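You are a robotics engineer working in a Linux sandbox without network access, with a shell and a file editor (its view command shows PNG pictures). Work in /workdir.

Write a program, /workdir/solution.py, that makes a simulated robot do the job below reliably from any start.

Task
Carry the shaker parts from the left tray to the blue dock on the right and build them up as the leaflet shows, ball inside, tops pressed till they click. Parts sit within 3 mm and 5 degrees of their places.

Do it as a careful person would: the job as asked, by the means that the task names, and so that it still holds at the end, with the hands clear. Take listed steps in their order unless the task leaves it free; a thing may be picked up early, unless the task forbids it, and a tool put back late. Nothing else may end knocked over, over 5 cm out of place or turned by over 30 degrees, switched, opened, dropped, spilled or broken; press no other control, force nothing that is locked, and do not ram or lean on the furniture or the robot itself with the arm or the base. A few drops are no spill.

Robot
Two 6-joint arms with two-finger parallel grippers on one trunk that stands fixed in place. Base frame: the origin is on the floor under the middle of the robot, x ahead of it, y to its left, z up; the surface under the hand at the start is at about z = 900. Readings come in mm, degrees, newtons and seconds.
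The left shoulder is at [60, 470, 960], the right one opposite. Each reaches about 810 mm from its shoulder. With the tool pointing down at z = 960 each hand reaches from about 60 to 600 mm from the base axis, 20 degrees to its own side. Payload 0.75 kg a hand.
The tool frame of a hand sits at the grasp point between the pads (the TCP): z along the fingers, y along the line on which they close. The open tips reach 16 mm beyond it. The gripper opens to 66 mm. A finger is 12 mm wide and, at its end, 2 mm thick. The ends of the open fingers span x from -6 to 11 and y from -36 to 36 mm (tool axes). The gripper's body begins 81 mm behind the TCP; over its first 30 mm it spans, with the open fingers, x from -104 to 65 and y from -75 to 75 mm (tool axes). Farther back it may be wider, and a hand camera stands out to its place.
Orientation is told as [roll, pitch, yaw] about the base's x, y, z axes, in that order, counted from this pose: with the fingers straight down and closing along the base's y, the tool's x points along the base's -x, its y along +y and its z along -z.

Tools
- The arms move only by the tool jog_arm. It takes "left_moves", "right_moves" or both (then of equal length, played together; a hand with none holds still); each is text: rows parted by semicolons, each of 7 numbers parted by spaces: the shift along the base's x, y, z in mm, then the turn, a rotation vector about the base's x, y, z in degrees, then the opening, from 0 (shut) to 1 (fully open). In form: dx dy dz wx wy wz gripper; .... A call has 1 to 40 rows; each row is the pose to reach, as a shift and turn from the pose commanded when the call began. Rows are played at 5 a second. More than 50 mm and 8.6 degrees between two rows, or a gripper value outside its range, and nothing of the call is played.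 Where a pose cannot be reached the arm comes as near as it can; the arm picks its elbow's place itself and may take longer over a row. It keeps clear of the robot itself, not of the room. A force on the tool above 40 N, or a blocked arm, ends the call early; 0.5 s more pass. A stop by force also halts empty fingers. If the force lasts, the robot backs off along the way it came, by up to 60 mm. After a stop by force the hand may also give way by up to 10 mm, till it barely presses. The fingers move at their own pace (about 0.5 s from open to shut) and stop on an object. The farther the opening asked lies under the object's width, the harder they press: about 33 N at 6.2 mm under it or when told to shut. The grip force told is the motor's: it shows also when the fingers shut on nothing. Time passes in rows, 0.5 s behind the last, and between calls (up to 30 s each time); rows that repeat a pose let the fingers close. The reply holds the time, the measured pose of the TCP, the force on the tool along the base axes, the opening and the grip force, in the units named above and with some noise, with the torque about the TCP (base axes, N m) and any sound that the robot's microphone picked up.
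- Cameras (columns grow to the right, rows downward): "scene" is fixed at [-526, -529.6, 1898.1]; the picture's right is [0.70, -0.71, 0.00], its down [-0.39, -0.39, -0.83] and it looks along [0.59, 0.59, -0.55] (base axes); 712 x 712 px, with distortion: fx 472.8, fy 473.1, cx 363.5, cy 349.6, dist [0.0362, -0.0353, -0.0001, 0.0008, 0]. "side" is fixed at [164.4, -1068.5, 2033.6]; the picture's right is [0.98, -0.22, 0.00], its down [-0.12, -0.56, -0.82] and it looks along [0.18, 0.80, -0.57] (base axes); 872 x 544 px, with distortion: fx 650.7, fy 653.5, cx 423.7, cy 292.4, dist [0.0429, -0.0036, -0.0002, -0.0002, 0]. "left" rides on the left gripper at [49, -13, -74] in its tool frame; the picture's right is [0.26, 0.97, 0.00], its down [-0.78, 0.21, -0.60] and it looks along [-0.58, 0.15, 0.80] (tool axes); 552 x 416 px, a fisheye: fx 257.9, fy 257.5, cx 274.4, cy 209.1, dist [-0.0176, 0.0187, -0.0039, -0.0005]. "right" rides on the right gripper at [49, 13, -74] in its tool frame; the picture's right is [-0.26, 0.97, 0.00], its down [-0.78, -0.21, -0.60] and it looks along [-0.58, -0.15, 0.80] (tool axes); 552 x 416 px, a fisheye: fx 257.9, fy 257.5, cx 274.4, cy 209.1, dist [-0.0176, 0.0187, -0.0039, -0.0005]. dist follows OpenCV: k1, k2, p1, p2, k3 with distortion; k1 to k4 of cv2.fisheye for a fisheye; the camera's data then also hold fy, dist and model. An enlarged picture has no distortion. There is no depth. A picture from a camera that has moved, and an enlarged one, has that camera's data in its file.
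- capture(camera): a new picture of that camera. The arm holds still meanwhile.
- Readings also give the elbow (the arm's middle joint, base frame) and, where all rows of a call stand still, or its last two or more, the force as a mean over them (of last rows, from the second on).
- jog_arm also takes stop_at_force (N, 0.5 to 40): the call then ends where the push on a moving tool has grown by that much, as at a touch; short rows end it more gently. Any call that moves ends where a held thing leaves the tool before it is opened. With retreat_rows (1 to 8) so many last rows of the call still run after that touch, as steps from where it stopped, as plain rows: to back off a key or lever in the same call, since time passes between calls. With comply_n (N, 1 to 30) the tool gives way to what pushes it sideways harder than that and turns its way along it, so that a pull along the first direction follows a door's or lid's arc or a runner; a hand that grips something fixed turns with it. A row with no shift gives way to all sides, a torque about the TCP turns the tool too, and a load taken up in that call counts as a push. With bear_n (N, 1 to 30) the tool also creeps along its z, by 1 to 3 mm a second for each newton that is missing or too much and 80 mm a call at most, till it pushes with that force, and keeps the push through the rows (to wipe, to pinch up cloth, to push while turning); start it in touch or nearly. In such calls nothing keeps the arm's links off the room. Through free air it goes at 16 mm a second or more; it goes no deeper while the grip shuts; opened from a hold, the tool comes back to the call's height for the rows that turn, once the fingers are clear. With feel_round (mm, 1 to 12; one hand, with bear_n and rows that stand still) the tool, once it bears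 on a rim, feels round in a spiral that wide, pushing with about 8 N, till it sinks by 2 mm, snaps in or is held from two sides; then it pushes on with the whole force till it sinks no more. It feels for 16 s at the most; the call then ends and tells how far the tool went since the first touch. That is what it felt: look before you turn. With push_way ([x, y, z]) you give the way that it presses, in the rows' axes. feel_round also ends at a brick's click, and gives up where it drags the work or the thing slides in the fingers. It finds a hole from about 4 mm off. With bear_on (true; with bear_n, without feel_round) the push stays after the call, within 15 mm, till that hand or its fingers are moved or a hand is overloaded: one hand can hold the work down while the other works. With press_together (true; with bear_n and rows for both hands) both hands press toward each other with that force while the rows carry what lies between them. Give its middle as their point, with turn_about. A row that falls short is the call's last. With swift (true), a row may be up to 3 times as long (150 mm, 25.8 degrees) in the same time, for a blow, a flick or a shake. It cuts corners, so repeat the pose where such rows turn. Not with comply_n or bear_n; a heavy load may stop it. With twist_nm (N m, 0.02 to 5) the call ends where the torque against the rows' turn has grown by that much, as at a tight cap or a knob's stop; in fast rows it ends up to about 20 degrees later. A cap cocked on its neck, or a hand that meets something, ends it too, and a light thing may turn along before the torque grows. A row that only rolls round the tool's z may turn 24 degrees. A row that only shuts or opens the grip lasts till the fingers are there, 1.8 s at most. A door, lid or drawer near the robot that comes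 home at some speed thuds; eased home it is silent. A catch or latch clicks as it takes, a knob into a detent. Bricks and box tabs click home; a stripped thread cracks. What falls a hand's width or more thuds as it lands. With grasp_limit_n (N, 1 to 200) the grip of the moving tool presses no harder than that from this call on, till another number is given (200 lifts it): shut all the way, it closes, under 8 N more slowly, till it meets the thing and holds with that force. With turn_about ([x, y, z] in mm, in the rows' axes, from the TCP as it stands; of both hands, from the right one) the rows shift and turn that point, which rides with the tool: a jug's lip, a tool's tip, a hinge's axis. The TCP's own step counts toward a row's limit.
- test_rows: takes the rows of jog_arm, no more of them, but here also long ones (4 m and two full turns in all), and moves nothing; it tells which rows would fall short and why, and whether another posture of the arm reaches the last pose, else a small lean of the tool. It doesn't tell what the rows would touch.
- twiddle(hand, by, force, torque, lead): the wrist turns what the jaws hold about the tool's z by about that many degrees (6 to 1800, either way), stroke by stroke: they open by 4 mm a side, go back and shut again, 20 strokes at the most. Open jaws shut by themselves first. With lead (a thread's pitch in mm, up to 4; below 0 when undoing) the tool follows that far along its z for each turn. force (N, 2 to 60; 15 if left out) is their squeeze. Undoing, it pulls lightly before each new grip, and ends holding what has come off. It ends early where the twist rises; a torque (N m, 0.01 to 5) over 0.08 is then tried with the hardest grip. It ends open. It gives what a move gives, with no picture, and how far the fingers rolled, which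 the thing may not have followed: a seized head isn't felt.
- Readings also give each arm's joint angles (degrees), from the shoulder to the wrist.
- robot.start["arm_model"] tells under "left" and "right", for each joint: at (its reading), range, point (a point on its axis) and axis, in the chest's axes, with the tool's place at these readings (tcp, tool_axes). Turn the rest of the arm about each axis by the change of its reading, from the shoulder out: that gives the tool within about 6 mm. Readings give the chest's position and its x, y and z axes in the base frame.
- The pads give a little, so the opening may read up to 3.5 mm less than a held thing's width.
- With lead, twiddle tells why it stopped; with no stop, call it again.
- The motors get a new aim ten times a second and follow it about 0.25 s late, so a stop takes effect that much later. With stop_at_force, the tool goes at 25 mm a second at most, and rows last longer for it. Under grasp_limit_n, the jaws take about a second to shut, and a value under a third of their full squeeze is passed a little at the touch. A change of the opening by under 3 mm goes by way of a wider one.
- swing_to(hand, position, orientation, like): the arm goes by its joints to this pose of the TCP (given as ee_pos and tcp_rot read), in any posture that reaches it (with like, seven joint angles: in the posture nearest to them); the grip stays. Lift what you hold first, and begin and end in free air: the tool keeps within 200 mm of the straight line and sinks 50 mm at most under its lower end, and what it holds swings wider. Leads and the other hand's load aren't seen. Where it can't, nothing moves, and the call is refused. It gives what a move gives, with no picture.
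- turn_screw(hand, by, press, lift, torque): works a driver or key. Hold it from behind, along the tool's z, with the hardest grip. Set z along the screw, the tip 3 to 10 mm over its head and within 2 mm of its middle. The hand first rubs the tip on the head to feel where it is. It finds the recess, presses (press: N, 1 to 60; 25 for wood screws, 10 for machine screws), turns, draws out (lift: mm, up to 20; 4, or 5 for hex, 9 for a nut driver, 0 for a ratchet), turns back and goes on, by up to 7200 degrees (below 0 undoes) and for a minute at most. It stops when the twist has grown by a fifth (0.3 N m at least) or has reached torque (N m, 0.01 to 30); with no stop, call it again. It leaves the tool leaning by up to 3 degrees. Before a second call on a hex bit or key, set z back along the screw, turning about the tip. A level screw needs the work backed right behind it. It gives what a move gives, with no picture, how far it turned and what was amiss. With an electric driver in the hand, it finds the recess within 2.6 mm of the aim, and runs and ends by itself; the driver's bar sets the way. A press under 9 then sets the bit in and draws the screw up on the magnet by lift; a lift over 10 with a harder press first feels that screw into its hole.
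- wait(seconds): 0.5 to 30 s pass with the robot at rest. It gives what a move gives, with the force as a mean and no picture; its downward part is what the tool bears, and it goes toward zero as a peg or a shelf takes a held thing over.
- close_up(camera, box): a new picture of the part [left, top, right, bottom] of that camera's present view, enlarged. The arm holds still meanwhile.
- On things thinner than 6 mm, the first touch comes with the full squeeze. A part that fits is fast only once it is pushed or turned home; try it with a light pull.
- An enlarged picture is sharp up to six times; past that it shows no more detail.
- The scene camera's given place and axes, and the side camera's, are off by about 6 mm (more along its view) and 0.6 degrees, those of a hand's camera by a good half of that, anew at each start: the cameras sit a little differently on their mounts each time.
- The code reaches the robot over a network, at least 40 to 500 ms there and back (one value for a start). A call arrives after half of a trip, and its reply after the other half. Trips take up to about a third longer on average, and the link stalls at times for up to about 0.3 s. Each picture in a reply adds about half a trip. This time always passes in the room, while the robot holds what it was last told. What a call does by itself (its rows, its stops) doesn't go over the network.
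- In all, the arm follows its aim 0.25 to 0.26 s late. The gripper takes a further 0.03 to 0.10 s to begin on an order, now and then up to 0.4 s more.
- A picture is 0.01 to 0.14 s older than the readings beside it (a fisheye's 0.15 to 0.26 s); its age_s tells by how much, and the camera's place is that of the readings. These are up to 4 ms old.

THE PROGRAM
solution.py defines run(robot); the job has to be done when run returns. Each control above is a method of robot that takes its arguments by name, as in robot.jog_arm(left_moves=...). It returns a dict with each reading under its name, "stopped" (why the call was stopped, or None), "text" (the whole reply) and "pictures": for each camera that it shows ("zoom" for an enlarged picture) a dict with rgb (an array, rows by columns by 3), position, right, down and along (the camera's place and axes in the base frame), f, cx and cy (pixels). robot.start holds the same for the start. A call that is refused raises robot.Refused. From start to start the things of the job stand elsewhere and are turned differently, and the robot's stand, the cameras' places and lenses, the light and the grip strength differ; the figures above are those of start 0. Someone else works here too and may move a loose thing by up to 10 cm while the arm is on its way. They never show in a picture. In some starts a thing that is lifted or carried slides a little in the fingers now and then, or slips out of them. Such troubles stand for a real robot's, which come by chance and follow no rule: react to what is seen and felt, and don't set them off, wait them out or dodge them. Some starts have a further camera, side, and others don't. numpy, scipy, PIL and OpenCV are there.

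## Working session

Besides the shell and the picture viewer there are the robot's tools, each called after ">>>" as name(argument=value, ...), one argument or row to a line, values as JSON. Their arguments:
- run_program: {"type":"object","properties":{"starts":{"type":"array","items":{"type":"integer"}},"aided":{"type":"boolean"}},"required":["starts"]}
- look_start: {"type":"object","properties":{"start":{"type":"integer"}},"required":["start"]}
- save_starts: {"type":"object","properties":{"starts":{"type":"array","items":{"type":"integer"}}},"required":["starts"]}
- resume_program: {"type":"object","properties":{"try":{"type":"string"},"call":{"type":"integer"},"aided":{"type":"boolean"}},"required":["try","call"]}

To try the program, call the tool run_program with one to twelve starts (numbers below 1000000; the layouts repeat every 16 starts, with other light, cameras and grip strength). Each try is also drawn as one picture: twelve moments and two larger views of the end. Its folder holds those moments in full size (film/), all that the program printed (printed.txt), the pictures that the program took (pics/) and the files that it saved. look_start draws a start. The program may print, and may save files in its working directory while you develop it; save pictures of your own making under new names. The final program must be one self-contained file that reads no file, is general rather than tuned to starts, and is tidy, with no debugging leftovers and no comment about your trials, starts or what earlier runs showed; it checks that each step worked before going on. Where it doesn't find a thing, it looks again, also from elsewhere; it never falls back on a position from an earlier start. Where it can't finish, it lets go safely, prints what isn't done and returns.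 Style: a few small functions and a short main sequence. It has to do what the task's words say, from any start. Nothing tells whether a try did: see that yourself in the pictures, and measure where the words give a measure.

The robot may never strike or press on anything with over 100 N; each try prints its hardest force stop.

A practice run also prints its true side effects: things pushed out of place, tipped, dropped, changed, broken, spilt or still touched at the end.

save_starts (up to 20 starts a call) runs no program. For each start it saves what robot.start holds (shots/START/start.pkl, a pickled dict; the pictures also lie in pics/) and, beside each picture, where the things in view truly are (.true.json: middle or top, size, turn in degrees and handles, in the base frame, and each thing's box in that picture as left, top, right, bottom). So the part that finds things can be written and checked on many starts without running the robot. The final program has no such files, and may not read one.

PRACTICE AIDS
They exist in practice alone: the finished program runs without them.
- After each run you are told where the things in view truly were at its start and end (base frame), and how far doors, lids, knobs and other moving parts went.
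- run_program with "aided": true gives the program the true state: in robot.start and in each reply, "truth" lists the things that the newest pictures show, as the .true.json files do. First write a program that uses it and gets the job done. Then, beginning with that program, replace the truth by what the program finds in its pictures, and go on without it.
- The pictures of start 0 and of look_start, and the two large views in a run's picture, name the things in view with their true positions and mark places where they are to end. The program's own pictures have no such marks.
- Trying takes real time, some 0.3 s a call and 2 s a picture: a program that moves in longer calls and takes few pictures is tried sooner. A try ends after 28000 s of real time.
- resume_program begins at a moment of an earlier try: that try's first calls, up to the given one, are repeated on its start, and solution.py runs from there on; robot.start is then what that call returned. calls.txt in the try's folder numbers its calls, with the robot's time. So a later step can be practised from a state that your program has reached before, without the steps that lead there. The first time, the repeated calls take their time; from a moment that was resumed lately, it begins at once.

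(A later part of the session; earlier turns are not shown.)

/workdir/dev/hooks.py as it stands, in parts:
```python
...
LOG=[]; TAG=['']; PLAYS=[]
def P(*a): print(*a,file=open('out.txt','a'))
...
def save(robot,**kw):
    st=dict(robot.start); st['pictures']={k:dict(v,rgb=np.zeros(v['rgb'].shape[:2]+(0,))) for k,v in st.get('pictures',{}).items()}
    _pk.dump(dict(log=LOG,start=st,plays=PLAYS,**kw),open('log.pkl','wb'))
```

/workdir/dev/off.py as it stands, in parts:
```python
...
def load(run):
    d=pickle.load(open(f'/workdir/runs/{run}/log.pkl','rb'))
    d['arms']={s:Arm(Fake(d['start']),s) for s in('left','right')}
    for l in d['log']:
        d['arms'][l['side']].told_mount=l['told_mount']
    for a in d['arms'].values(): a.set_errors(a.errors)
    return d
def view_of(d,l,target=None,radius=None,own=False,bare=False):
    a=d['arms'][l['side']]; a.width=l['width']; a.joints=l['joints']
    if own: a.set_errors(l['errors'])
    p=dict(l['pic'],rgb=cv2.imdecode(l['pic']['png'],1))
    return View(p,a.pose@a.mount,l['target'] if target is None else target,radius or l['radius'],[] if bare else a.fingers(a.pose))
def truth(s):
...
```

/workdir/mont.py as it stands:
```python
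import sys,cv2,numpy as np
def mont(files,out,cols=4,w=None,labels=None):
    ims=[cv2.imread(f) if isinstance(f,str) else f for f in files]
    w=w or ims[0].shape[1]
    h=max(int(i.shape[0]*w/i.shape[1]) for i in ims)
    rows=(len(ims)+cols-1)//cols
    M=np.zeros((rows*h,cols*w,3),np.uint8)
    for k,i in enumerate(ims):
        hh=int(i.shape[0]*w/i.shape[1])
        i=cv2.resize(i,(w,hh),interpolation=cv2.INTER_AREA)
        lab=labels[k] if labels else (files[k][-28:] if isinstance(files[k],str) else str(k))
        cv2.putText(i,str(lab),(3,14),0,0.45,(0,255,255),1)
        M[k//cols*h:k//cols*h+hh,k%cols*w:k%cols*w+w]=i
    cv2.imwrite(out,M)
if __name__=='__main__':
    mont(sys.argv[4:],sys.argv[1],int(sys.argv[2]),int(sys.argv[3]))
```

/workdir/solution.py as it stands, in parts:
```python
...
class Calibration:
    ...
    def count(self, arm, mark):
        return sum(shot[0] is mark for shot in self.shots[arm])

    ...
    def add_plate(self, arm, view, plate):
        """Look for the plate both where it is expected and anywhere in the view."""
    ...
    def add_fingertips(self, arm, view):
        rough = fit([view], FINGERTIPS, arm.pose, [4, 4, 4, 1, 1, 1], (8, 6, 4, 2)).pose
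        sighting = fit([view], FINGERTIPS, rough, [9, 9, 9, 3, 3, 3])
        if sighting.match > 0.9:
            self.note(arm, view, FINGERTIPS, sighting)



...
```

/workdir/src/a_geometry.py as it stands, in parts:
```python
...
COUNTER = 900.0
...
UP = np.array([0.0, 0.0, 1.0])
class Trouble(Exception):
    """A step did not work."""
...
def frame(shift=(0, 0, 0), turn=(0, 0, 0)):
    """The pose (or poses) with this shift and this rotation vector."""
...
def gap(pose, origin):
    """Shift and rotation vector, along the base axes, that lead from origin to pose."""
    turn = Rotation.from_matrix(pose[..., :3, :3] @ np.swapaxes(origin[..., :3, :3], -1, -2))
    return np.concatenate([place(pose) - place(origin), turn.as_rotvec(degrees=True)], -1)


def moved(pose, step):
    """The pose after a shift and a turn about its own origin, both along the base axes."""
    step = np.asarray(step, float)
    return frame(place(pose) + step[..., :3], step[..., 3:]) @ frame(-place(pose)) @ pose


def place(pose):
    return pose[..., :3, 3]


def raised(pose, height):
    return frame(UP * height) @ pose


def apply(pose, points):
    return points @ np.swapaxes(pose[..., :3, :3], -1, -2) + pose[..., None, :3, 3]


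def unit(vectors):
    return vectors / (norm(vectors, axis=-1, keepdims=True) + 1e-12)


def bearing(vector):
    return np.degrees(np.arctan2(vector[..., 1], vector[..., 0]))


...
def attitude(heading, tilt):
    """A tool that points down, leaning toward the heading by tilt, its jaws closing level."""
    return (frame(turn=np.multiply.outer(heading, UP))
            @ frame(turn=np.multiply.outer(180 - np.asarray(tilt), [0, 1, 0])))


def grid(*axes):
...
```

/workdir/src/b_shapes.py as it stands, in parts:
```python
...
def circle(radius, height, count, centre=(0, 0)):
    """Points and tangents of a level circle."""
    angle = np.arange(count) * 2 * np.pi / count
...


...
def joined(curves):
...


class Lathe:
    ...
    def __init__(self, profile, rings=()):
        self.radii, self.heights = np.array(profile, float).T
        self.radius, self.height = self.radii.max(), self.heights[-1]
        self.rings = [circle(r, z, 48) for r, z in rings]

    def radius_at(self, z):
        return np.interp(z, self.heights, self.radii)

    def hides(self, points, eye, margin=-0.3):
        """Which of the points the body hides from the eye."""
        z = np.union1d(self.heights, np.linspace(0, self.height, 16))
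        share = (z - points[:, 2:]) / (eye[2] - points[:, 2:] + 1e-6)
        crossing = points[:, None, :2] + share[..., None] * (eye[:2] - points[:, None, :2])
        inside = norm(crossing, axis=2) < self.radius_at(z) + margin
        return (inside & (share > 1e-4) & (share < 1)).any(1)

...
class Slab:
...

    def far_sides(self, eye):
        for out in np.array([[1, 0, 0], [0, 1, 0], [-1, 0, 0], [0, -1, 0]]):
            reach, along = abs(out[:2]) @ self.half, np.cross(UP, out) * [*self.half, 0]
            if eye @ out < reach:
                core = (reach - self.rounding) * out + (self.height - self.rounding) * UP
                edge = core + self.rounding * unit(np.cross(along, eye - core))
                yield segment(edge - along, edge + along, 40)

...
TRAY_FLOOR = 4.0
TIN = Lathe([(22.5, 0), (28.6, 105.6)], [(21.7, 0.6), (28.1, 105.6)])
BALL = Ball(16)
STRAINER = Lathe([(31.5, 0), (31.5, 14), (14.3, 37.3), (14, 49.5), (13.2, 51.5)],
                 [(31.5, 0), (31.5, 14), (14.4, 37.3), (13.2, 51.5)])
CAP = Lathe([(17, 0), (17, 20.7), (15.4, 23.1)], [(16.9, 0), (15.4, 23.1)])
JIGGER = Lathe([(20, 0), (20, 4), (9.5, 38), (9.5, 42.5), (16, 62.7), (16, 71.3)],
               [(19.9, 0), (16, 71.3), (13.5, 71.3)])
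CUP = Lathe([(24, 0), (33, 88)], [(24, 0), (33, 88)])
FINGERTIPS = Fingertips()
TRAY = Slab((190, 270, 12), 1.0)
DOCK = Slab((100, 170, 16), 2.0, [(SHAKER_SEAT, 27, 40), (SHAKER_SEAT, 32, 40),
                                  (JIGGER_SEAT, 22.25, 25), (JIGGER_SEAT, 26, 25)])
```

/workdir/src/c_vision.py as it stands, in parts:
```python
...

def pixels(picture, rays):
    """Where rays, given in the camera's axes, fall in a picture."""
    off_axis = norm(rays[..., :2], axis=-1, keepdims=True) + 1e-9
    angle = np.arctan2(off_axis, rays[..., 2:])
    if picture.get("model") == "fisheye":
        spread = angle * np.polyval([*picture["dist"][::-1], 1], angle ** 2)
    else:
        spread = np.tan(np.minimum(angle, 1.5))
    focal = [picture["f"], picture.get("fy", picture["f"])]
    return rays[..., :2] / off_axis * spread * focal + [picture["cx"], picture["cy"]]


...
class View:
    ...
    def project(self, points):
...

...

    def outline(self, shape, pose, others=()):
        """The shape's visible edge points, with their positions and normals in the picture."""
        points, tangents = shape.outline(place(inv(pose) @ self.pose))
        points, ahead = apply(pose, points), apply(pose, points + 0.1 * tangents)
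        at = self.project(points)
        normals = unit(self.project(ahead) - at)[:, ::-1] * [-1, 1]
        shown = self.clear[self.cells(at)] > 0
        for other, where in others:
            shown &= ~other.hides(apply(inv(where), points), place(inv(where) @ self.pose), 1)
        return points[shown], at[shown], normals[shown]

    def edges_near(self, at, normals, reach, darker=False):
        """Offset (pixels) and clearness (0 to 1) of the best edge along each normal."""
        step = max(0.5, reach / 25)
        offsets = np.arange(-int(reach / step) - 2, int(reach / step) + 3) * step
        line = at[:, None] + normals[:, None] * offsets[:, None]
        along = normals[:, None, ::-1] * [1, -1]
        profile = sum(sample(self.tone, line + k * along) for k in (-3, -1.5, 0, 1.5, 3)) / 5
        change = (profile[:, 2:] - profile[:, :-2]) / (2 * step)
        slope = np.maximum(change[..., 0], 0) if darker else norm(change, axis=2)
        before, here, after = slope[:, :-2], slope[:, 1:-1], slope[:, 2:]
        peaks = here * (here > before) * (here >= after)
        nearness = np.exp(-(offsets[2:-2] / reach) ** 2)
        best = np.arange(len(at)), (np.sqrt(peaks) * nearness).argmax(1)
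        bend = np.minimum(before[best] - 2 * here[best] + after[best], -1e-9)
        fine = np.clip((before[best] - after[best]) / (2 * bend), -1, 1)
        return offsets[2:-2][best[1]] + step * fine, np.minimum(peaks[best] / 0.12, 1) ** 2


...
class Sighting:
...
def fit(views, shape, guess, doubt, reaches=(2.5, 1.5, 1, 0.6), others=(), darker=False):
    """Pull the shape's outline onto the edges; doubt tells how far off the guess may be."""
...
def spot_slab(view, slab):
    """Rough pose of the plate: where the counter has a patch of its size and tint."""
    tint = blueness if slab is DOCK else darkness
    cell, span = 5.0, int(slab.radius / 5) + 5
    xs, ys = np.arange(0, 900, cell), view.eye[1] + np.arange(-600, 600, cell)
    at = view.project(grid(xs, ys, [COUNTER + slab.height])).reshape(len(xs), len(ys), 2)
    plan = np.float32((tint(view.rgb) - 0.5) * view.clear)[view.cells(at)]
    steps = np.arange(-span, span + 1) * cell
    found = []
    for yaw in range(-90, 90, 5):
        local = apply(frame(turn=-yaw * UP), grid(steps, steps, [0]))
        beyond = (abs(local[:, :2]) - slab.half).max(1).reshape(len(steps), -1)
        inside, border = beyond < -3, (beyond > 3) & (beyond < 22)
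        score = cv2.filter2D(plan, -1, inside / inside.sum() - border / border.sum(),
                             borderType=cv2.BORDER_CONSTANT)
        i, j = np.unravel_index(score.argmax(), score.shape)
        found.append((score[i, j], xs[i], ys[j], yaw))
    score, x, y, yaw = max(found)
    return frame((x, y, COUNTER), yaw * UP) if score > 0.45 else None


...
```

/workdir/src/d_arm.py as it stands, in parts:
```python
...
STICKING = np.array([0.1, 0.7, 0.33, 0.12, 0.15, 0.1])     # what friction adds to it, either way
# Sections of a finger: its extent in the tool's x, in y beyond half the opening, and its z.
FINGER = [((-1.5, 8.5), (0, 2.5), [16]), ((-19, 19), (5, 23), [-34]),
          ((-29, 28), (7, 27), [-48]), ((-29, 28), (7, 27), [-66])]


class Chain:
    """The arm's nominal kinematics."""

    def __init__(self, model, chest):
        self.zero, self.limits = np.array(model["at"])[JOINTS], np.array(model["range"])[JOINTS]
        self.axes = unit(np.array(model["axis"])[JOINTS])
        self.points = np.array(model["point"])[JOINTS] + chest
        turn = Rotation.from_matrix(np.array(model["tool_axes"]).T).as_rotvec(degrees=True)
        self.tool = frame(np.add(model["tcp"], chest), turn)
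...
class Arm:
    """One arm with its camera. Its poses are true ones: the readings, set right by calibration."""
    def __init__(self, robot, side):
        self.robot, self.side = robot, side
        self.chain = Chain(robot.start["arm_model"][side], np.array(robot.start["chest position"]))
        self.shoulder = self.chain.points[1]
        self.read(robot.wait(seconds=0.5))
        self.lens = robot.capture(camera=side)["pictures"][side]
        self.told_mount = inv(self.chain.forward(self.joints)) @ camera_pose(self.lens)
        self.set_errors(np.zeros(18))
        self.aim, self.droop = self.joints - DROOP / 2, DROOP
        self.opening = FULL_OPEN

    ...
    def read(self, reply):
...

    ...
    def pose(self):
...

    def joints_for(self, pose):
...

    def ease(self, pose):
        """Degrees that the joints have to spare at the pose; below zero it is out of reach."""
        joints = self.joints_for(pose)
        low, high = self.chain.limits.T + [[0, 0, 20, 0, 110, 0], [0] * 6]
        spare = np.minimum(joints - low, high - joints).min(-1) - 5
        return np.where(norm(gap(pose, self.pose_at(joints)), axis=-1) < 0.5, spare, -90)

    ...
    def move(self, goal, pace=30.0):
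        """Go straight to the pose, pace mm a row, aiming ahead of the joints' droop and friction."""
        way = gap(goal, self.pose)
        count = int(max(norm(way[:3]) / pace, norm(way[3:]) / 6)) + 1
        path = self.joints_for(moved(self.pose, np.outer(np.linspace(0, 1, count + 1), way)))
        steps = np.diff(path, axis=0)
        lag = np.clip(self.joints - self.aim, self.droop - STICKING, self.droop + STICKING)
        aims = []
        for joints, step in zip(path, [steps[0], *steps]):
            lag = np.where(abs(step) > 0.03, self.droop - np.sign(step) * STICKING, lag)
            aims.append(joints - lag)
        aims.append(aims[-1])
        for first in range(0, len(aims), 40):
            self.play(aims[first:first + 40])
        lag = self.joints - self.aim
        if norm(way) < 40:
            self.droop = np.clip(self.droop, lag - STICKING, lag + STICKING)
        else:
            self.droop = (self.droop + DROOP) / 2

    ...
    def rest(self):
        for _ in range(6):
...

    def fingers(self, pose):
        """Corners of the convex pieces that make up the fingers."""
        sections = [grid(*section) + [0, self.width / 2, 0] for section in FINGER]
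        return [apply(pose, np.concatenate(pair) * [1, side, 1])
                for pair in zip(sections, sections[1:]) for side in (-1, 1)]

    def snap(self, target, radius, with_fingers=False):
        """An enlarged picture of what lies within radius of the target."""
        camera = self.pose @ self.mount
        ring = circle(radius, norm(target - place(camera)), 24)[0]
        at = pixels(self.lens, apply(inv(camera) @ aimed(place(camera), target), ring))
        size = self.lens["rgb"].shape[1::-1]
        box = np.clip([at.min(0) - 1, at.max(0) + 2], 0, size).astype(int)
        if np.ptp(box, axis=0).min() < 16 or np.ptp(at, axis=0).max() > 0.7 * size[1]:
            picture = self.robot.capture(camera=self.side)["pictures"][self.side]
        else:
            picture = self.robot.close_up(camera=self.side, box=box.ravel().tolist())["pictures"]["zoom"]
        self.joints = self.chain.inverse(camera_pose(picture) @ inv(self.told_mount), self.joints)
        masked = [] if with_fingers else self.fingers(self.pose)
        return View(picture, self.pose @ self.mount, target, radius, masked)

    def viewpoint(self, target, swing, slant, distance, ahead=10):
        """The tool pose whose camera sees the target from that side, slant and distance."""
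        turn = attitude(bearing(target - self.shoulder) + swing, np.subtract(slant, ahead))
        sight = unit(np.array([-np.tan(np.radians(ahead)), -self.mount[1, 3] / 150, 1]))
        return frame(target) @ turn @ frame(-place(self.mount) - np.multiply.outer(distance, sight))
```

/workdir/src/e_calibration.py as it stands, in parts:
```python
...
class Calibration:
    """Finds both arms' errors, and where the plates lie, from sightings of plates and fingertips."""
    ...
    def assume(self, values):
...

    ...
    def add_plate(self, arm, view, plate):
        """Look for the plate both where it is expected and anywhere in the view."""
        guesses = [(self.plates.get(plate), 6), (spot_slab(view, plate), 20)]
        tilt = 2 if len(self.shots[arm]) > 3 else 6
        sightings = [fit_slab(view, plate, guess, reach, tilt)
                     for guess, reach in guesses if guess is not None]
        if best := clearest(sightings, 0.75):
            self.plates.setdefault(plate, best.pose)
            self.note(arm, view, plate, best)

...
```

```bash
cd /workdir && python - <<'E'
p='/workdir/src/c_vision.py'; s=open(p).read()
s=s.replace('''    def edges_near(''','''    @cached_property
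    def grain(self):
        """Per pixel a complex number: twice the angle of its edge's normal, and its clearness."""
        across, down = (cv2.Sobel(self.tone, -1, *order) / 8 for order in [(1, 0), (0, 1)])
        doubled = (across + 1j * down) ** 2
        return doubled.sum(2) / (abs(doubled).sum(2) + FAINT ** 2) * self.clear

    def likeness(self, shape, spots):
        """How well the upright shape's outline runs along edges at each spot, and how much shows."""
        likeness, shown = np.zeros((2, len(spots)))
        ways = spots - self.eye
        bands = np.round(norm(ways[:, :2], axis=1) / 20) * 20
        in_view = self.clear[self.cells(self.project(spots + UP * shape.height / 2))] > 0
        for band in np.unique(bands[in_view]):
            these = in_view & (bands == band)
            points, tangents = shape.outline(np.array([-band, 0, self.eye[2] - COUNTER]))
            poses = frame(spots[these], np.outer(bearing(ways[these]), UP))
            at = self.project(apply(poses, points[::2]))
            along = unit(self.project(apply(poses, (points + tangents)[::2])) - at) @ [1, 1j]
            cells = self.cells(at)
            likeness[these] = -((self.grain[cells] / along ** 2).real ** 3).mean(1)
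            shown[these] = self.clear[cells].mean(1)
        return np.array([likeness, shown])

    def edges_near(''')
s=s.replace("def pixels(","FAINT = 0.06    # slope of an edge that barely shows\n\n\ndef pixels(")
open(p,'w').write(s)
E
cat > dev/det.py <<'E'
exec(open('/workdir/dev/off.py').read())
import time
RUNS=['009_start0']+[f'010_start{s}' for s in (1,2,3,5,7,13)]
CAL=pickle.load(open('dev/CAL.pkl','rb'))
S={'shaker tin':TIN,'strainer top':STRAINER,'copper jigger':JIGGER,'shaker cap':CAP,'chilling ball':BALL}
def setup(run):
    d=load(run); s=int(run.split('start')[1]); c=Calibration(d['arms'].values()); c.plates={DOCK:0,TRAY:0}; c.assume(CAL[s]); T=truth(s)
    G=c.plates[DOCK]@inv(frame((*T['shaker dock']['centre'][:2],900)))
    tr={n:apply(G,np.array([T[n]['centre']]))[0] for n in S}; cups=apply(G,np.array(list(T['cups'])))
    views=[]
    for l in d['log']:
        if l['tag']=='tile':
            a=d['arms'][l['side']]; a.joints=l['joints']; views.append(view_of(d,l,apply(a.pose@a.mount@inv(l['camera']),l['target'][None])[0]))
    return d,c,tr,cups,views
def ground(c,spots):
    loc=apply(inv(c.plates[TRAY]),spots); spots[:,2]=900+4*(abs(loc[:,:2])<TRAY.half).all(1); return spots
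E
cat > dev/t.py <<'E'
exec(open('/workdir/dev/det.py').read())
for run in RUNS:
    d,c,tr,cups,views=setup(run); spots=ground(c,grid(np.arange(180,700,2.5),np.arange(-150,750,2.5),[0])); t0=time.time(); print(run)
    for n,sh in list(S.items())+[('cup',CUP)]:
        per=np.array([v.likeness(sh,spots) for v in views]); lk,shown=per.sum(0); sc=lk/(np.maximum(shown,1)+.3); out=[]
        for k in range(4 if n!='cup' else 6):
            i=sc.argmax(); vs=[v for v,p in zip(views,per) if p[1,i]>.5]
            f=fit(vs,sh,frame(spots[i]),[3,3,.5,.01,.01,.01],(2.5,1.5,1.5)) if vs else Sighting(frame(spots[i]),0,0)
            near=[(norm(f.pose[:2,3]-p[:2]),m.split()[-1]) for m,p in list(tr.items())+[('cup',p) for p in cups]]; e,m=min(near)
            out.append(f"{sc[i]:.2f}/{f.match:.2f}/{len(vs)} {m+f'{e:.0f}' if e<50 else '-':9s}"); sc[norm(spots-spots[i],axis=1)<25]=-1
        print(f'  {n.split()[-1]:7s}',*out)
    print(round(time.time()-t0))
E
python dev/t.py
```

```text
009_start0
  tin     0.68/0.84/3 tin4      0.40/0.49/3 cup14     0.40/0.44/4 cup7      0.38/0.53/2 cup4     
  top     0.56/0.86/3 top2      0.24/0.32/1 -         0.23/0.41/4 tin12     0.21/0.27/1 -        
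  jigger  0.79/0.87/4 jigger2   0.32/0.46/1 -         0.28/0.38/1 -         0.25/0.45/1 -        
  cap     0.60/0.82/3 cap3      0.49/0.49/3 ball4     0.46/0.52/1 -         0.34/0.56/1 -        
  ball    0.54/0.76/3 ball3     0.50/0.69/3 cap5      0.39/0.57/2 -         0.39/0.59/1 -        
  cup     0.63/0.65/3 cup3      0.62/0.66/4 cup3      0.62/0.75/2 cup3      0.58/0.69/2 cup3      0.33/0.34/4 tin6      0.24/0.22/1 -        
9
010_start1
  tin     0.65/0.81/2 tin1      0.42/0.60/3 cup2      0.41/0.48/3 cup6      0.40/0.60/1 cup16    
  top     0.63/0.90/2 top2      0.29/0.35/1 -         0.25/0.35/2 cap11     0.25/0.34/1 -        
  jigger  0.80/0.89/2 jigger1   0.30/0.48/1 -         0.30/0.44/1 -         0.27/0.38/3 tin5     
  cap     0.69/0.76/3 cap2      0.56/0.58/4 ball4     0.49/0.44/1 -         0.47/0.50/1 -        
  ball    0.76/0.56/2 cap3      0.67/0.80/4 ball2     0.42/0.64/2 -         0.42/0.41/3 jigger13 
  cup     0.62/0.67/3 cup2      0.61/0.73/3 cup2      0.57/0.62/2 cup2      0.55/0.76/1 cup2      0.28/0.47/2 top8      0.25/0.27/1 -        
9
010_start2
  tin     0.64/0.87/2 tin3      0.41/0.40/4 cup4      0.41/0.50/2 cup11     0.37/0.48/2 cup5     
  top     0.61/0.77/4 top2      0.34/0.44/2 cap3      0.28/0.31/3 jigger12  0.27/0.32/1 -        
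  jigger  0.70/0.75/3 jigger3   0.38/0.56/2 cap10     0.30/0.35/2 jigger30  0.28/0.50/1 -        
  cap     0.61/0.79/2 cap4      0.39/0.45/3 ball3     0.36/0.51/2 jigger6   0.33/0.37/1 -        
  ball    0.69/0.85/2 cap4      0.55/0.61/3 ball3     0.43/0.51/2 jigger9   0.42/0.41/3 jigger28 
  cup     0.60/0.71/2 cup4      0.60/0.70/2 cup3      0.59/0.75/1 cup3      0.57/0.68/3 cup3      0.27/0.28/4 top15     0.25/0.30/2 -        
9
010_start3
  tin     0.57/0.83/2 tin3      0.37/0.60/3 cup3      0.37/0.60/2 cup5      0.36/0.54/2 cup6     
  top     0.69/0.91/2 top2      0.27/0.39/2 tin4      0.25/0.28/2 cap11     0.23/0.40/4 jigger12 
  jigger  0.79/0.93/3 jigger2   0.28/0.37/2 tin10     0.27/0.49/1 -         0.20/0.50/2 top10    
  cap     0.68/0.90/3 cap2      0.50/0.56/4 ball6     0.37/0.48/1 -         0.31/0.41/2 -        
  ball    0.72/0.81/4 ball3     0.65/0.70/2 cap1      0.43/0.59/2 -         0.43/0.49/4 jigger10 
  cup     0.58/0.68/3 cup3      0.56/0.65/2 cup2      0.56/0.76/2 cup3      0.54/0.65/2 cup2      0.30/0.49/2 top34     0.29/0.44/1 top16    
9
010_start5
  tin     0.68/0.84/3 tin3      0.42/0.53/2 cup2      0.38/0.53/2 cup5      0.36/0.60/1 cup16    
  top     0.55/0.89/3 top3      0.25/0.38/1 -         0.24/0.39/1 -         0.22/0.30/1 -        
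  jigger  0.77/0.70/2 jigger3   0.32/0.30/1 -         0.28/0.33/1 jigger41  0.26/0.29/2 -        
  cap     0.65/0.77/4 cap2      0.49/0.36/1 -         0.46/0.48/3 ball2     0.38/0.59/2 -        
  ball    0.62/0.53/4 cap4      0.51/0.55/3 ball4     0.45/0.67/2 -         0.39/0.47/3 jigger11 
  cup     0.62/0.66/2 cup4      0.61/0.73/3 cup2      0.56/0.70/2 cup4      0.53/0.70/1 cup4      0.34/0.40/3 tin5      0.27/0.37/2 top48    
10
010_start7
  tin     0.69/0.82/3 tin2      0.42/0.54/3 cup6      0.39/0.66/2 cup6      0.38/0.53/2 cup3     
  top     0.69/0.88/3 top3      0.26/0.31/1 -         0.25/0.35/1 -         0.24/0.33/2 -        
  jigger  0.83/0.94/3 jigger2   0.33/0.43/1 -         0.30/0.45/1 -         0.26/0.51/3 cup5     
  cap     0.63/0.96/4 cap2      0.49/0.36/1 -         0.45/0.47/3 ball2     0.35/0.40/2 -        
  ball    0.55/0.68/2 ball3     0.54/0.75/4 cap2      0.46/0.64/2 -         0.39/0.72/1 -        
  cup     0.61/0.62/3 cup3      0.61/0.63/2 cup3      0.58/0.63/2 cup3      0.55/0.70/3 cup3      0.29/0.41/2 top48     0.28/0.27/2 -        
9
010_start13
  tin     0.65/0.70/2 tin7      0.40/0.57/1 cup9      0.32/0.54/2 cup2      0.32/0.49/2 cup8     
  top     0.64/0.90/2 top5      0.21/0.46/1 -         0.21/0.32/3 ball10    0.21/0.51/1 -        
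  jigger  0.78/0.62/3 jigger5   0.33/0.40/1 -         0.30/0.50/1 -         0.23/0.41/2 top16    
  cap     0.55/0.59/4 cap5      0.51/0.47/4 ball4     0.44/0.37/1 -         0.32/0.63/1 -        
  ball    0.67/0.42/4 cap5      0.52/0.62/4 ball8     0.38/0.47/4 jigger49  0.38/0.57/2 -        
  cup     0.61/0.78/1 cup8      0.61/0.73/2 cup8      0.57/0.76/2 cup7      0.51/0.74/3 cup7      0.42/0.37/2 tin25     0.28/0.35/2 top9     
11
```

```bash
cd /workdir && python - <<'E'
p='/workdir/src/c_vision.py'; s=open(p).read()
a=s.index('    def likeness('); b=s.index('    def edges_near(')
s=s[:a]+'''    def alignment(self, at, normals):
        """From 1, where an edge with this normal passes, to -1, where one crosses it."""
        return (self.grain[self.cells(at)] / (normals @ [1, 1j]) ** 2).real ** 3

    def likeness(self, shape, spots):
        """How well the outline of the upright shape runs along edges at each of the spots."""
        likeness, ways = np.zeros(len(spots)), spots - self.eye
        bands = np.round(norm(ways[:, :2], axis=1) / 10) * 10
        in_view = self.clear[self.cells(self.project(spots + UP * shape.height / 2))] > 0
        for band in np.unique(bands[in_view]):
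            these = in_view & (bands == band)
            points, tangents = shape.outline(np.array([-band, 0, -ways[these, 2].mean()]))
            poses = frame(spots[these], np.outer(bearing(ways[these]), UP))
            likeness[these] = self.alignment(*self.trace(poses, points[::2], tangents[::2])).mean(1)
        return likeness

'''+s[b:]
s=s.replace('''        points, ahead = apply(pose, points), apply(pose, points + 0.1 * tangents)
        at = self.project(points)
        normals = unit(self.project(ahead) - at)[:, ::-1] * [-1, 1]
''','''        at, normals = self.trace(pose, points, tangents)
        points = apply(pose, points)
''')
s=s.replace('''    def outline(self, shape, pose, others=()):''','''    def trace(self, pose, points, tangents):
        """Picture positions and normals of a curve."""
        at = self.project(apply(pose, points))
        along = unit(self.project(apply(pose, points + 0.1 * tangents)) - at)
        return at, along[..., ::-1] * [-1, 1]

    def outline(self, shape, pose, others=()):''')
s=s.replace('''        peaks = here * (here > before) * (here >= after)
''','''        aligned = np.clip(2 * self.alignment(line[:, 2:-2], normals[:, None]), 0, 1)
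        peaks = here * (here > before) * (here >= after) * aligned
''')
s=s.replace("np.minimum(peaks[best] / 0.12, 1) ** 2","aligned[best] * np.minimum(peaks[best] / (2 * FAINT), 1)")
open(p,'w').write(s)

p='/workdir/src/b_shapes.py'; s=open(p).read()
s=s.replace('''    def hides(self''','''    def distance(self, points):
        z = points[..., 2]
        beside = norm(points[..., :2], axis=-1) - self.radius_at(z)
        return np.maximum(beside, abs(z - self.height / 2) - self.height / 2)

    def hides(self''',1)
s=s.replace('''        self.rings = [circle(r, z, 48) for r, z in rings]
''','''        self.rings = [circle(r, z, 48) for r, z in rings]
        self.middle, self.size = frame(UP * self.height / 2), np.hypot(self.radius, self.height / 2)
        self.points = joined(circle(r, z, 10) for r, z in profile)[0]
''')
s=s.replace('''    def far_sides(self''','''    def beyond(self, points):
        """How far outside the plate's border the points lie."""
        return (abs(points[..., :2]) - self.half).max(-1)

    def far_sides(self''')
open(p,'w').write(s)
p='/workdir/src/c_vision.py'; s=open(p).read()
s=s.replace("beyond = (abs(local[:, :2]) - slab.half).max(1).reshape(len(steps), -1)","beyond = slab.beyond(local).reshape(len(steps), -1)")
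open(p,'w').write(s)

p='/workdir/src/d_arm.py'; s=open(p).read()
s=s.replace('''          ((-29, 28), (7, 27), [-48]), ((-29, 28), (7, 27), [-66])]
''','''          ((-29, 28), (7, 27), [-48]), ((-29, 28), (7, 27), [-66])]
HAND = np.concatenate([grid((-22, 28), np.linspace(-75, 75, 7), [-80]),    # rail
                       grid((45, 66), (-23, 0, 23), (-72, -95)),           # camera
                       grid((-104, -70), (-25, 25), (-88, -135)),          # bracket
                       grid((-35, 35), (-35, 35), (-140, -185, -230))])    # wrist
''')
s=s.replace('''        low, high = self.chain.limits.T + [[0, 0, 20, 0, 110, 0], [0] * 6]
        spare = np.minimum(joints - low, high - joints).min(-1) - 5
''','''        spare = np.minimum(joints - WORKING[0], WORKING[1] - joints).min(-1)
''')
s=s.replace('''# Sections of a finger''','''# Joint angles short of the limits, of a stretched elbow or wrist and of a shoulder leaning back.
WORKING = np.array([[-120, -42, 27, -100, 20, -165], [120, 65, 170, 100, 122, 165]])
# Sections of a finger''')
s=s.replace('''    def fingers(self, pose):
        """Corners of the convex pieces that make up the fingers."""
        sections = [grid(*section) + [0, self.width / 2, 0] for section in FINGER]
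        return [apply(pose, np.concatenate(pair) * [1, side, 1])
                for pair in zip(sections, sections[1:]) for side in (-1, 1)]

''','')
s=s.replace("self.fingers(self.pose)","apply(self.pose, finger_pieces(self.width))")
s=s.replace('''class Chain:''','''def finger_pieces(opening):
    """Corners of the convex pieces that make up the fingers."""
    sections = [grid(*section) + [0, opening / 2, 0] for section in FINGER]
    return np.array([np.concatenate(pair) * [1, side, 1]
                     for pair in zip(sections, sections[1:]) for side in (-1, 1)])


def hand_points(opening):
    pieces = finger_pieces(opening)
    blades = np.linspace(pieces[:2, :4], pieces[:2, 4:], 5)
    return np.concatenate([blades.reshape(-1, 3), *pieces[4:], HAND])


class Chain:''')
s=s.replace('''        path = self.joints_for(moved(self.pose, np.outer(np.linspace(0, 1, count + 1), way)))
''','''        poses = between(self.pose, goal, count + 1)
        path = self.joints_for(poses)
        if self.ease(poses).min() < -10:
            path = np.linspace(self.joints, path[-1], 2 * count + 1)
''')
open(p,'w').write(s)
p='/workdir/src/a_geometry.py'; s=open(p).read()
s=s.replace('''def place(pose):''','''def between(start, end, count):
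    return moved(start, np.outer(np.linspace(0, 1, count), gap(end, start)))


def place(pose):''')
open(p,'w').write(s)
p='/workdir/dev/off.py'; s=open(p).read()
s=s.replace("a.fingers(a.pose)","apply(a.pose,finger_pieces(a.width))")
open(p,'w').write(s)
E
cat > src/f_scene.py <<'E'
# ---------------------------------------------------------------- the counter and what is on it

STANDING = [3, 3, 1, 0.3, 0.3, 0.01]    # how far off the guess of a standing thing may be


class Scene:
    """Where things were last seen."""

    def __init__(self, plates):
        self.plates, self.parts, self.cups = plates, {}, []

    def things(self, but=None):
        found = [*self.parts.items(), *((CUP, pose) for pose in self.cups)]
        return [(shape, pose) for shape, pose in found if shape is not but]

    def beyond(self, plate, points):
        return plate.beyond(apply(inv(self.plates[plate]), points))

    def on_ground(self, points):
        level = (COUNTER + TRAY_FLOOR * (self.beyond(TRAY, points) < 0)
                 + DOCK.height * (self.beyond(DOCK, points) < 0))
        return np.concatenate([points[..., :2], level[..., None]], -1)

    def spots(self, centre, reach, step):
        steps = np.arange(-reach, reach + step, step)
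        return self.on_ground(centre + grid(steps, steps, [0]))

    def room(self, points, but=None):
        """Least distance of each set of points from the counter and everything on it."""
        z = points[..., 2] - COUNTER
        distances = [shape.distance(apply(inv(pose), points)) for shape, pose in self.things(but)]
        if len(self.plates) == 2:
            distances += [np.maximum(abs(self.beyond(TRAY, points) + 2) - 2, z - TRAY.height),
                          np.maximum(self.beyond(DOCK, points), z - DOCK.height)]
        return np.min([z - TRAY_FLOOR, *distances], axis=(0, -1))

    def notice(self, arm, view, spots):
        """Take note of the things that the view shows at these spots."""
        for shape in (TIN, CUP, STRAINER, JIGGER, CAP, BALL):
            likeness = view.likeness(shape, spots)
            while likeness.max() > 0.35:
                spot, score = spots[likeness.argmax()], likeness.max()
                likeness[norm(spots - spot, axis=1) < 1.5 * shape.radius] = 0
                self.inspect(arm, shape, spot, score)

    def inspect(self, arm, shape, spot, score):
        view = arm.snap(spot + place(shape.middle), shape.size + 10)
        LOG[-1].update(cand=(TIN, CUP, STRAINER, JIGGER, CAP, BALL).index(shape), spot=spot, score=score)


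def travel(scene, arm, goal, load=None):
    """Go to the pose, over whatever is in the way."""
    points = hand_points(arm.width)
    route = [arm.pose, goal]
    for level in np.arange(min(arm.pose[2, 3], goal[2, 3]), COUNTER + 300, 15):
        route = [raised(pose, max(level - pose[2, 3], 0)) for pose in route]
        if scene.room(apply(between(*route, 30), points)).min() > 30:
            break
    for pose in (*route, goal):
        if norm(gap(pose, arm.pose)) > 10:
            arm.move(pose)


def look(scene, arm, target, radius, swing=0, slant=25, distance=380):
    """Go to where the camera sees the target about so, and take an enlarged picture."""
    changes = grid([0, -15, 15, -30, 30], range(-20, 41, 5), range(-80, 201, 40))
    poses = arm.viewpoint(target, *(changes + [swing, slant, distance]).T)
    cost = (norm(changes / [20, 10, 60], axis=1) + 10 * np.maximum(-arm.ease(poses), 0)
            + 100 * np.maximum(COUNTER + 170 - poses[:, 2, 3], 0)
            + 100 * np.maximum(35 - scene.room(apply(poses, hand_points(arm.width))), 0))
    travel(scene, arm, poses[cost.argmin()])
    arm.rest()
    return arm.snap(target, radius)


def park(scene, arm):
    arm.move(raised(arm.pose, max(COUNTER + 250 - arm.pose[2, 3], 0)))
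    travel(scene, arm, frame((250, 430 * arm.sign, COUNTER + 300)) @ attitude(-10 * arm.sign, 5))


def find_plate(scene, arm, plate):
    for y, swing in [(300, 0), (150, 20), (450, -20)]:
        view = look(scene, arm, np.array([400, y * arm.sign, COUNTER]), 450, swing, 25, 420)
        if (pose := spot_slab(view, plate)) is not None:
            return pose
    raise Trouble(f"the {arm.side} hand sees no {'dock' if plate is DOCK else 'tray'}")


def calibrate(left, right):
    """Each arm looks at its own plate from all round, then at the other one's."""
    calibration, blank = Calibration([left, right]), Scene({})
    around = [(0, 5), (110, 5), (55, 35), (0, 25), (-110, 5), (-55, 35), (0, 40), (0, -5)]
    for arm, plate in [(right, DOCK), (left, TRAY), (left, DOCK), (right, TRAY)]:
        own = plate not in calibration.plates
        pose = find_plate(blank, arm, plate) if own else calibration.plates[plate]
        angles = around if own else [(0, 55), (-25 * arm.sign, 55), (15 * arm.sign, 45)]
        distance = 1.3 * plate.radius + 140 if own else 520
        for swing, slant in angles:
            view = look(blank, arm, place(pose), plate.radius + 45, swing, slant, distance)
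            if not calibration.count(arm, FINGERTIPS):
                calibration.add_fingertips(arm, arm.snap(place(arm.pose), 55, with_fingers=True))
            calibration.add_plate(arm, view, plate)
            pose = calibration.plates.get(plate, pose)
        park(blank, arm)
        if calibration.count(arm, plate) < 0.6 * len(angles):
            raise Trouble(f"the {arm.side} arm could not be calibrated")
    return Scene(calibration.plates)


E
cat > dev/exp5.py <<'E'
def run(robot):
  out={}
  try:
    L,R=Arm(robot,'left'),Arm(robot,'right')
    for a in(L,R): park(Scene({}),a)
    TAG[0]='cal'
    sc=calibrate(L,R); out['x']=np.concatenate([L.errors,R.errors]+[(*p[:2,3],bearing(p[:3,0])) for p in sc.plates.values()]); P(out['x'])
    c=place(sc.plates[TRAY]); TAG[0]='tile'
    for dx,dy,sw in((-50,-250,0),(110,-250,0),(110,-80,20),(-50,-80,-20),(-50,80,20),(110,80,-20),(110,240,10),(-50,240,20)):
        t=c+[dx,dy,20]; sc.notice(L,look(sc,L,t,170,sw,30,360),sc.spots(t,170,2.5))
  finally: save(robot,**out)
E
python - <<'E'
p='/workdir/src/d_arm.py'; s=open(p).read()
s=s.replace("self.robot, self.side = robot, side\n","self.robot, self.side, self.sign = robot, side, 1 if side == \"left\" else -1\n").replace("distance, ahead=10):","distance, ahead=14):")
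open(p,'w').write(s)
E
cat src/[a-f]_*.py dev/hooks.py dev/exp5.py > solution.py; python dev/caltest.py | grep -v '^ \[\|^\[\['
```

```text
1.00/6 1.00/0 1.00/2 1.00/0 1.00/1 0.99/1 0.91/1 0.99/1 0.94/0 0.93/5 0.87/0 0.92/4 0.90/1 0.88/1 0.85/0 0.85/2 0.92/2 0.77/1 0.77/2 0.84/3 0.83/3 0.77/3 
 009_start0 6.6 [ 428.55 -363.7     0.76  400.44  319.87    4.33]
[2.1 1.  1.  3.2 1.3 1.3 0.8 1.5 0.5 1.3 2.  1.  0.8 0.8 2.2 1.7 1.5 1.8 1.8 1.3 0.9 1.1]
1.00/6 0.99/0 1.00/1 1.00/0 0.99/0 0.98/0 0.97/1 0.93/1 0.94/1 0.91/5 1.00/0 0.97/1 0.97/1 1.00/1 1.00/1 0.85/1 0.93/3 1.00/1 0.82/2 0.92/3 0.78/6 0.80/3 
 010_start1 6.5 [ 466.47 -327.4    -0.62  450.85  335.7    -1.17]
[0.8 0.9 0.9 2.2 1.3 1.3 1.1 1.2 0.6 1.8 1.7 1.1 1.3 1.1 0.7 1.3 0.7 1.3 1.5 1.7 0.4 0.9]
0.98/3 1.00/0 0.98/2 0.99/1 0.99/1 1.00/1 0.95/0 1.00/1 0.97/1 1.00/4 0.93/0 0.90/3 0.91/2 0.90/2 0.93/1 0.88/2 0.89/3 0.91/1 0.82/27 FAIL 11 0.78/3 0.85/2 
 010_start2 6.3 [ 362.86 -270.78   -0.33  352.61  387.33   -0.35]
[1.8 0.8 1.4 4.  1.3 1.9 0.7 1.1 1.6 1.1 1.5 2.2 1.2 1.3 1.7 1.9 1.4 0.6 1.8 4.2 0.5]
1.00/3 0.99/0 1.00/1 1.00/0 1.00/0 0.99/0 0.96/1 0.95/1 0.93/1 0.99/6 0.99/0 0.98/1 0.94/1 0.99/1 0.98/1 0.95/2 0.88/2 0.85/2 0.90/12 0.95/2 FAIL 20 0.75/4 
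 010_start3 6.2 [ 371.02 -471.49   -0.08  343.76  177.74    0.73]
[0.8 1.5 1.1 2.7 0.8 0.9 0.8 1.5 1.1 1.3 1.2 1.  1.1 0.7 0.6 0.8 1.8 1.4 1.4 0.5 1.5]
1.00/4 1.00/0 1.00/1 1.00/1 1.00/1 0.98/1 0.94/2 0.93/1 0.92/1 0.98/4 0.91/0 0.92/1 0.89/1 0.90/0 0.90/2 0.92/2 0.82/2 0.85/2 0.83/22 0.89/1 FAIL 20 FAIL 21 
 010_start5 6.1 [ 424.22 -367.36    0.46  399.02  275.14    1.55]
[1.2 0.7 0.5 2.  0.9 0.8 1.3 1.3 1.2 0.7 0.3 1.  1.1 0.9 1.4 2.  1.3 1.3 0.5 0.8]
1.00/6 0.99/0 1.00/1 1.00/1 1.00/1 0.96/1 0.91/1 0.90/1 0.91/1 0.93/4 0.93/0 0.92/3 0.95/1 0.94/1 0.93/1 0.85/2 0.86/1 0.88/0 FAIL 10 FAIL 11 FAIL 20 0.79/35 
 010_start7 5.9 [ 433.32 -419.84    0.75  394.63  243.74   -0.43]
[0.6 1.3 1.  2.6 0.7 0.8 1.2 1.7 0.8 0.2 1.3 1.6 1.3 1.5 1.  0.5 1.7 1.5 2.5]
0.99/2 1.00/0 1.00/1 1.00/0 1.00/1 0.99/0 0.96/0 0.94/0 0.92/1 0.95/6 1.00/0 1.00/4 1.00/1 1.00/2 1.00/2 1.00/2 0.96/3 0.90/3 0.91/20 0.90/0 0.76/6 0.83/2 
 010_start13 6.3 [ 377.1  -271.37    0.18  390.76  348.7    19.72]
[0.4 1.1 1.1 4.7 1.3 1.3 2.6 3.  5.4 1.  1.4 0.7 0.7 1.4 0.7 0.8 1.1 0.7 1.4 0.9 1.2 1. ]
```

```bash
cd /workdir && sed -i 's/clearest(sightings, 0.75)/clearest(sightings, 0.65)/' src/e_calibration.py && cat src/[a-f]_*.py dev/hooks.py dev/exp5.py > solution.py
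```

```text
(no output)
```

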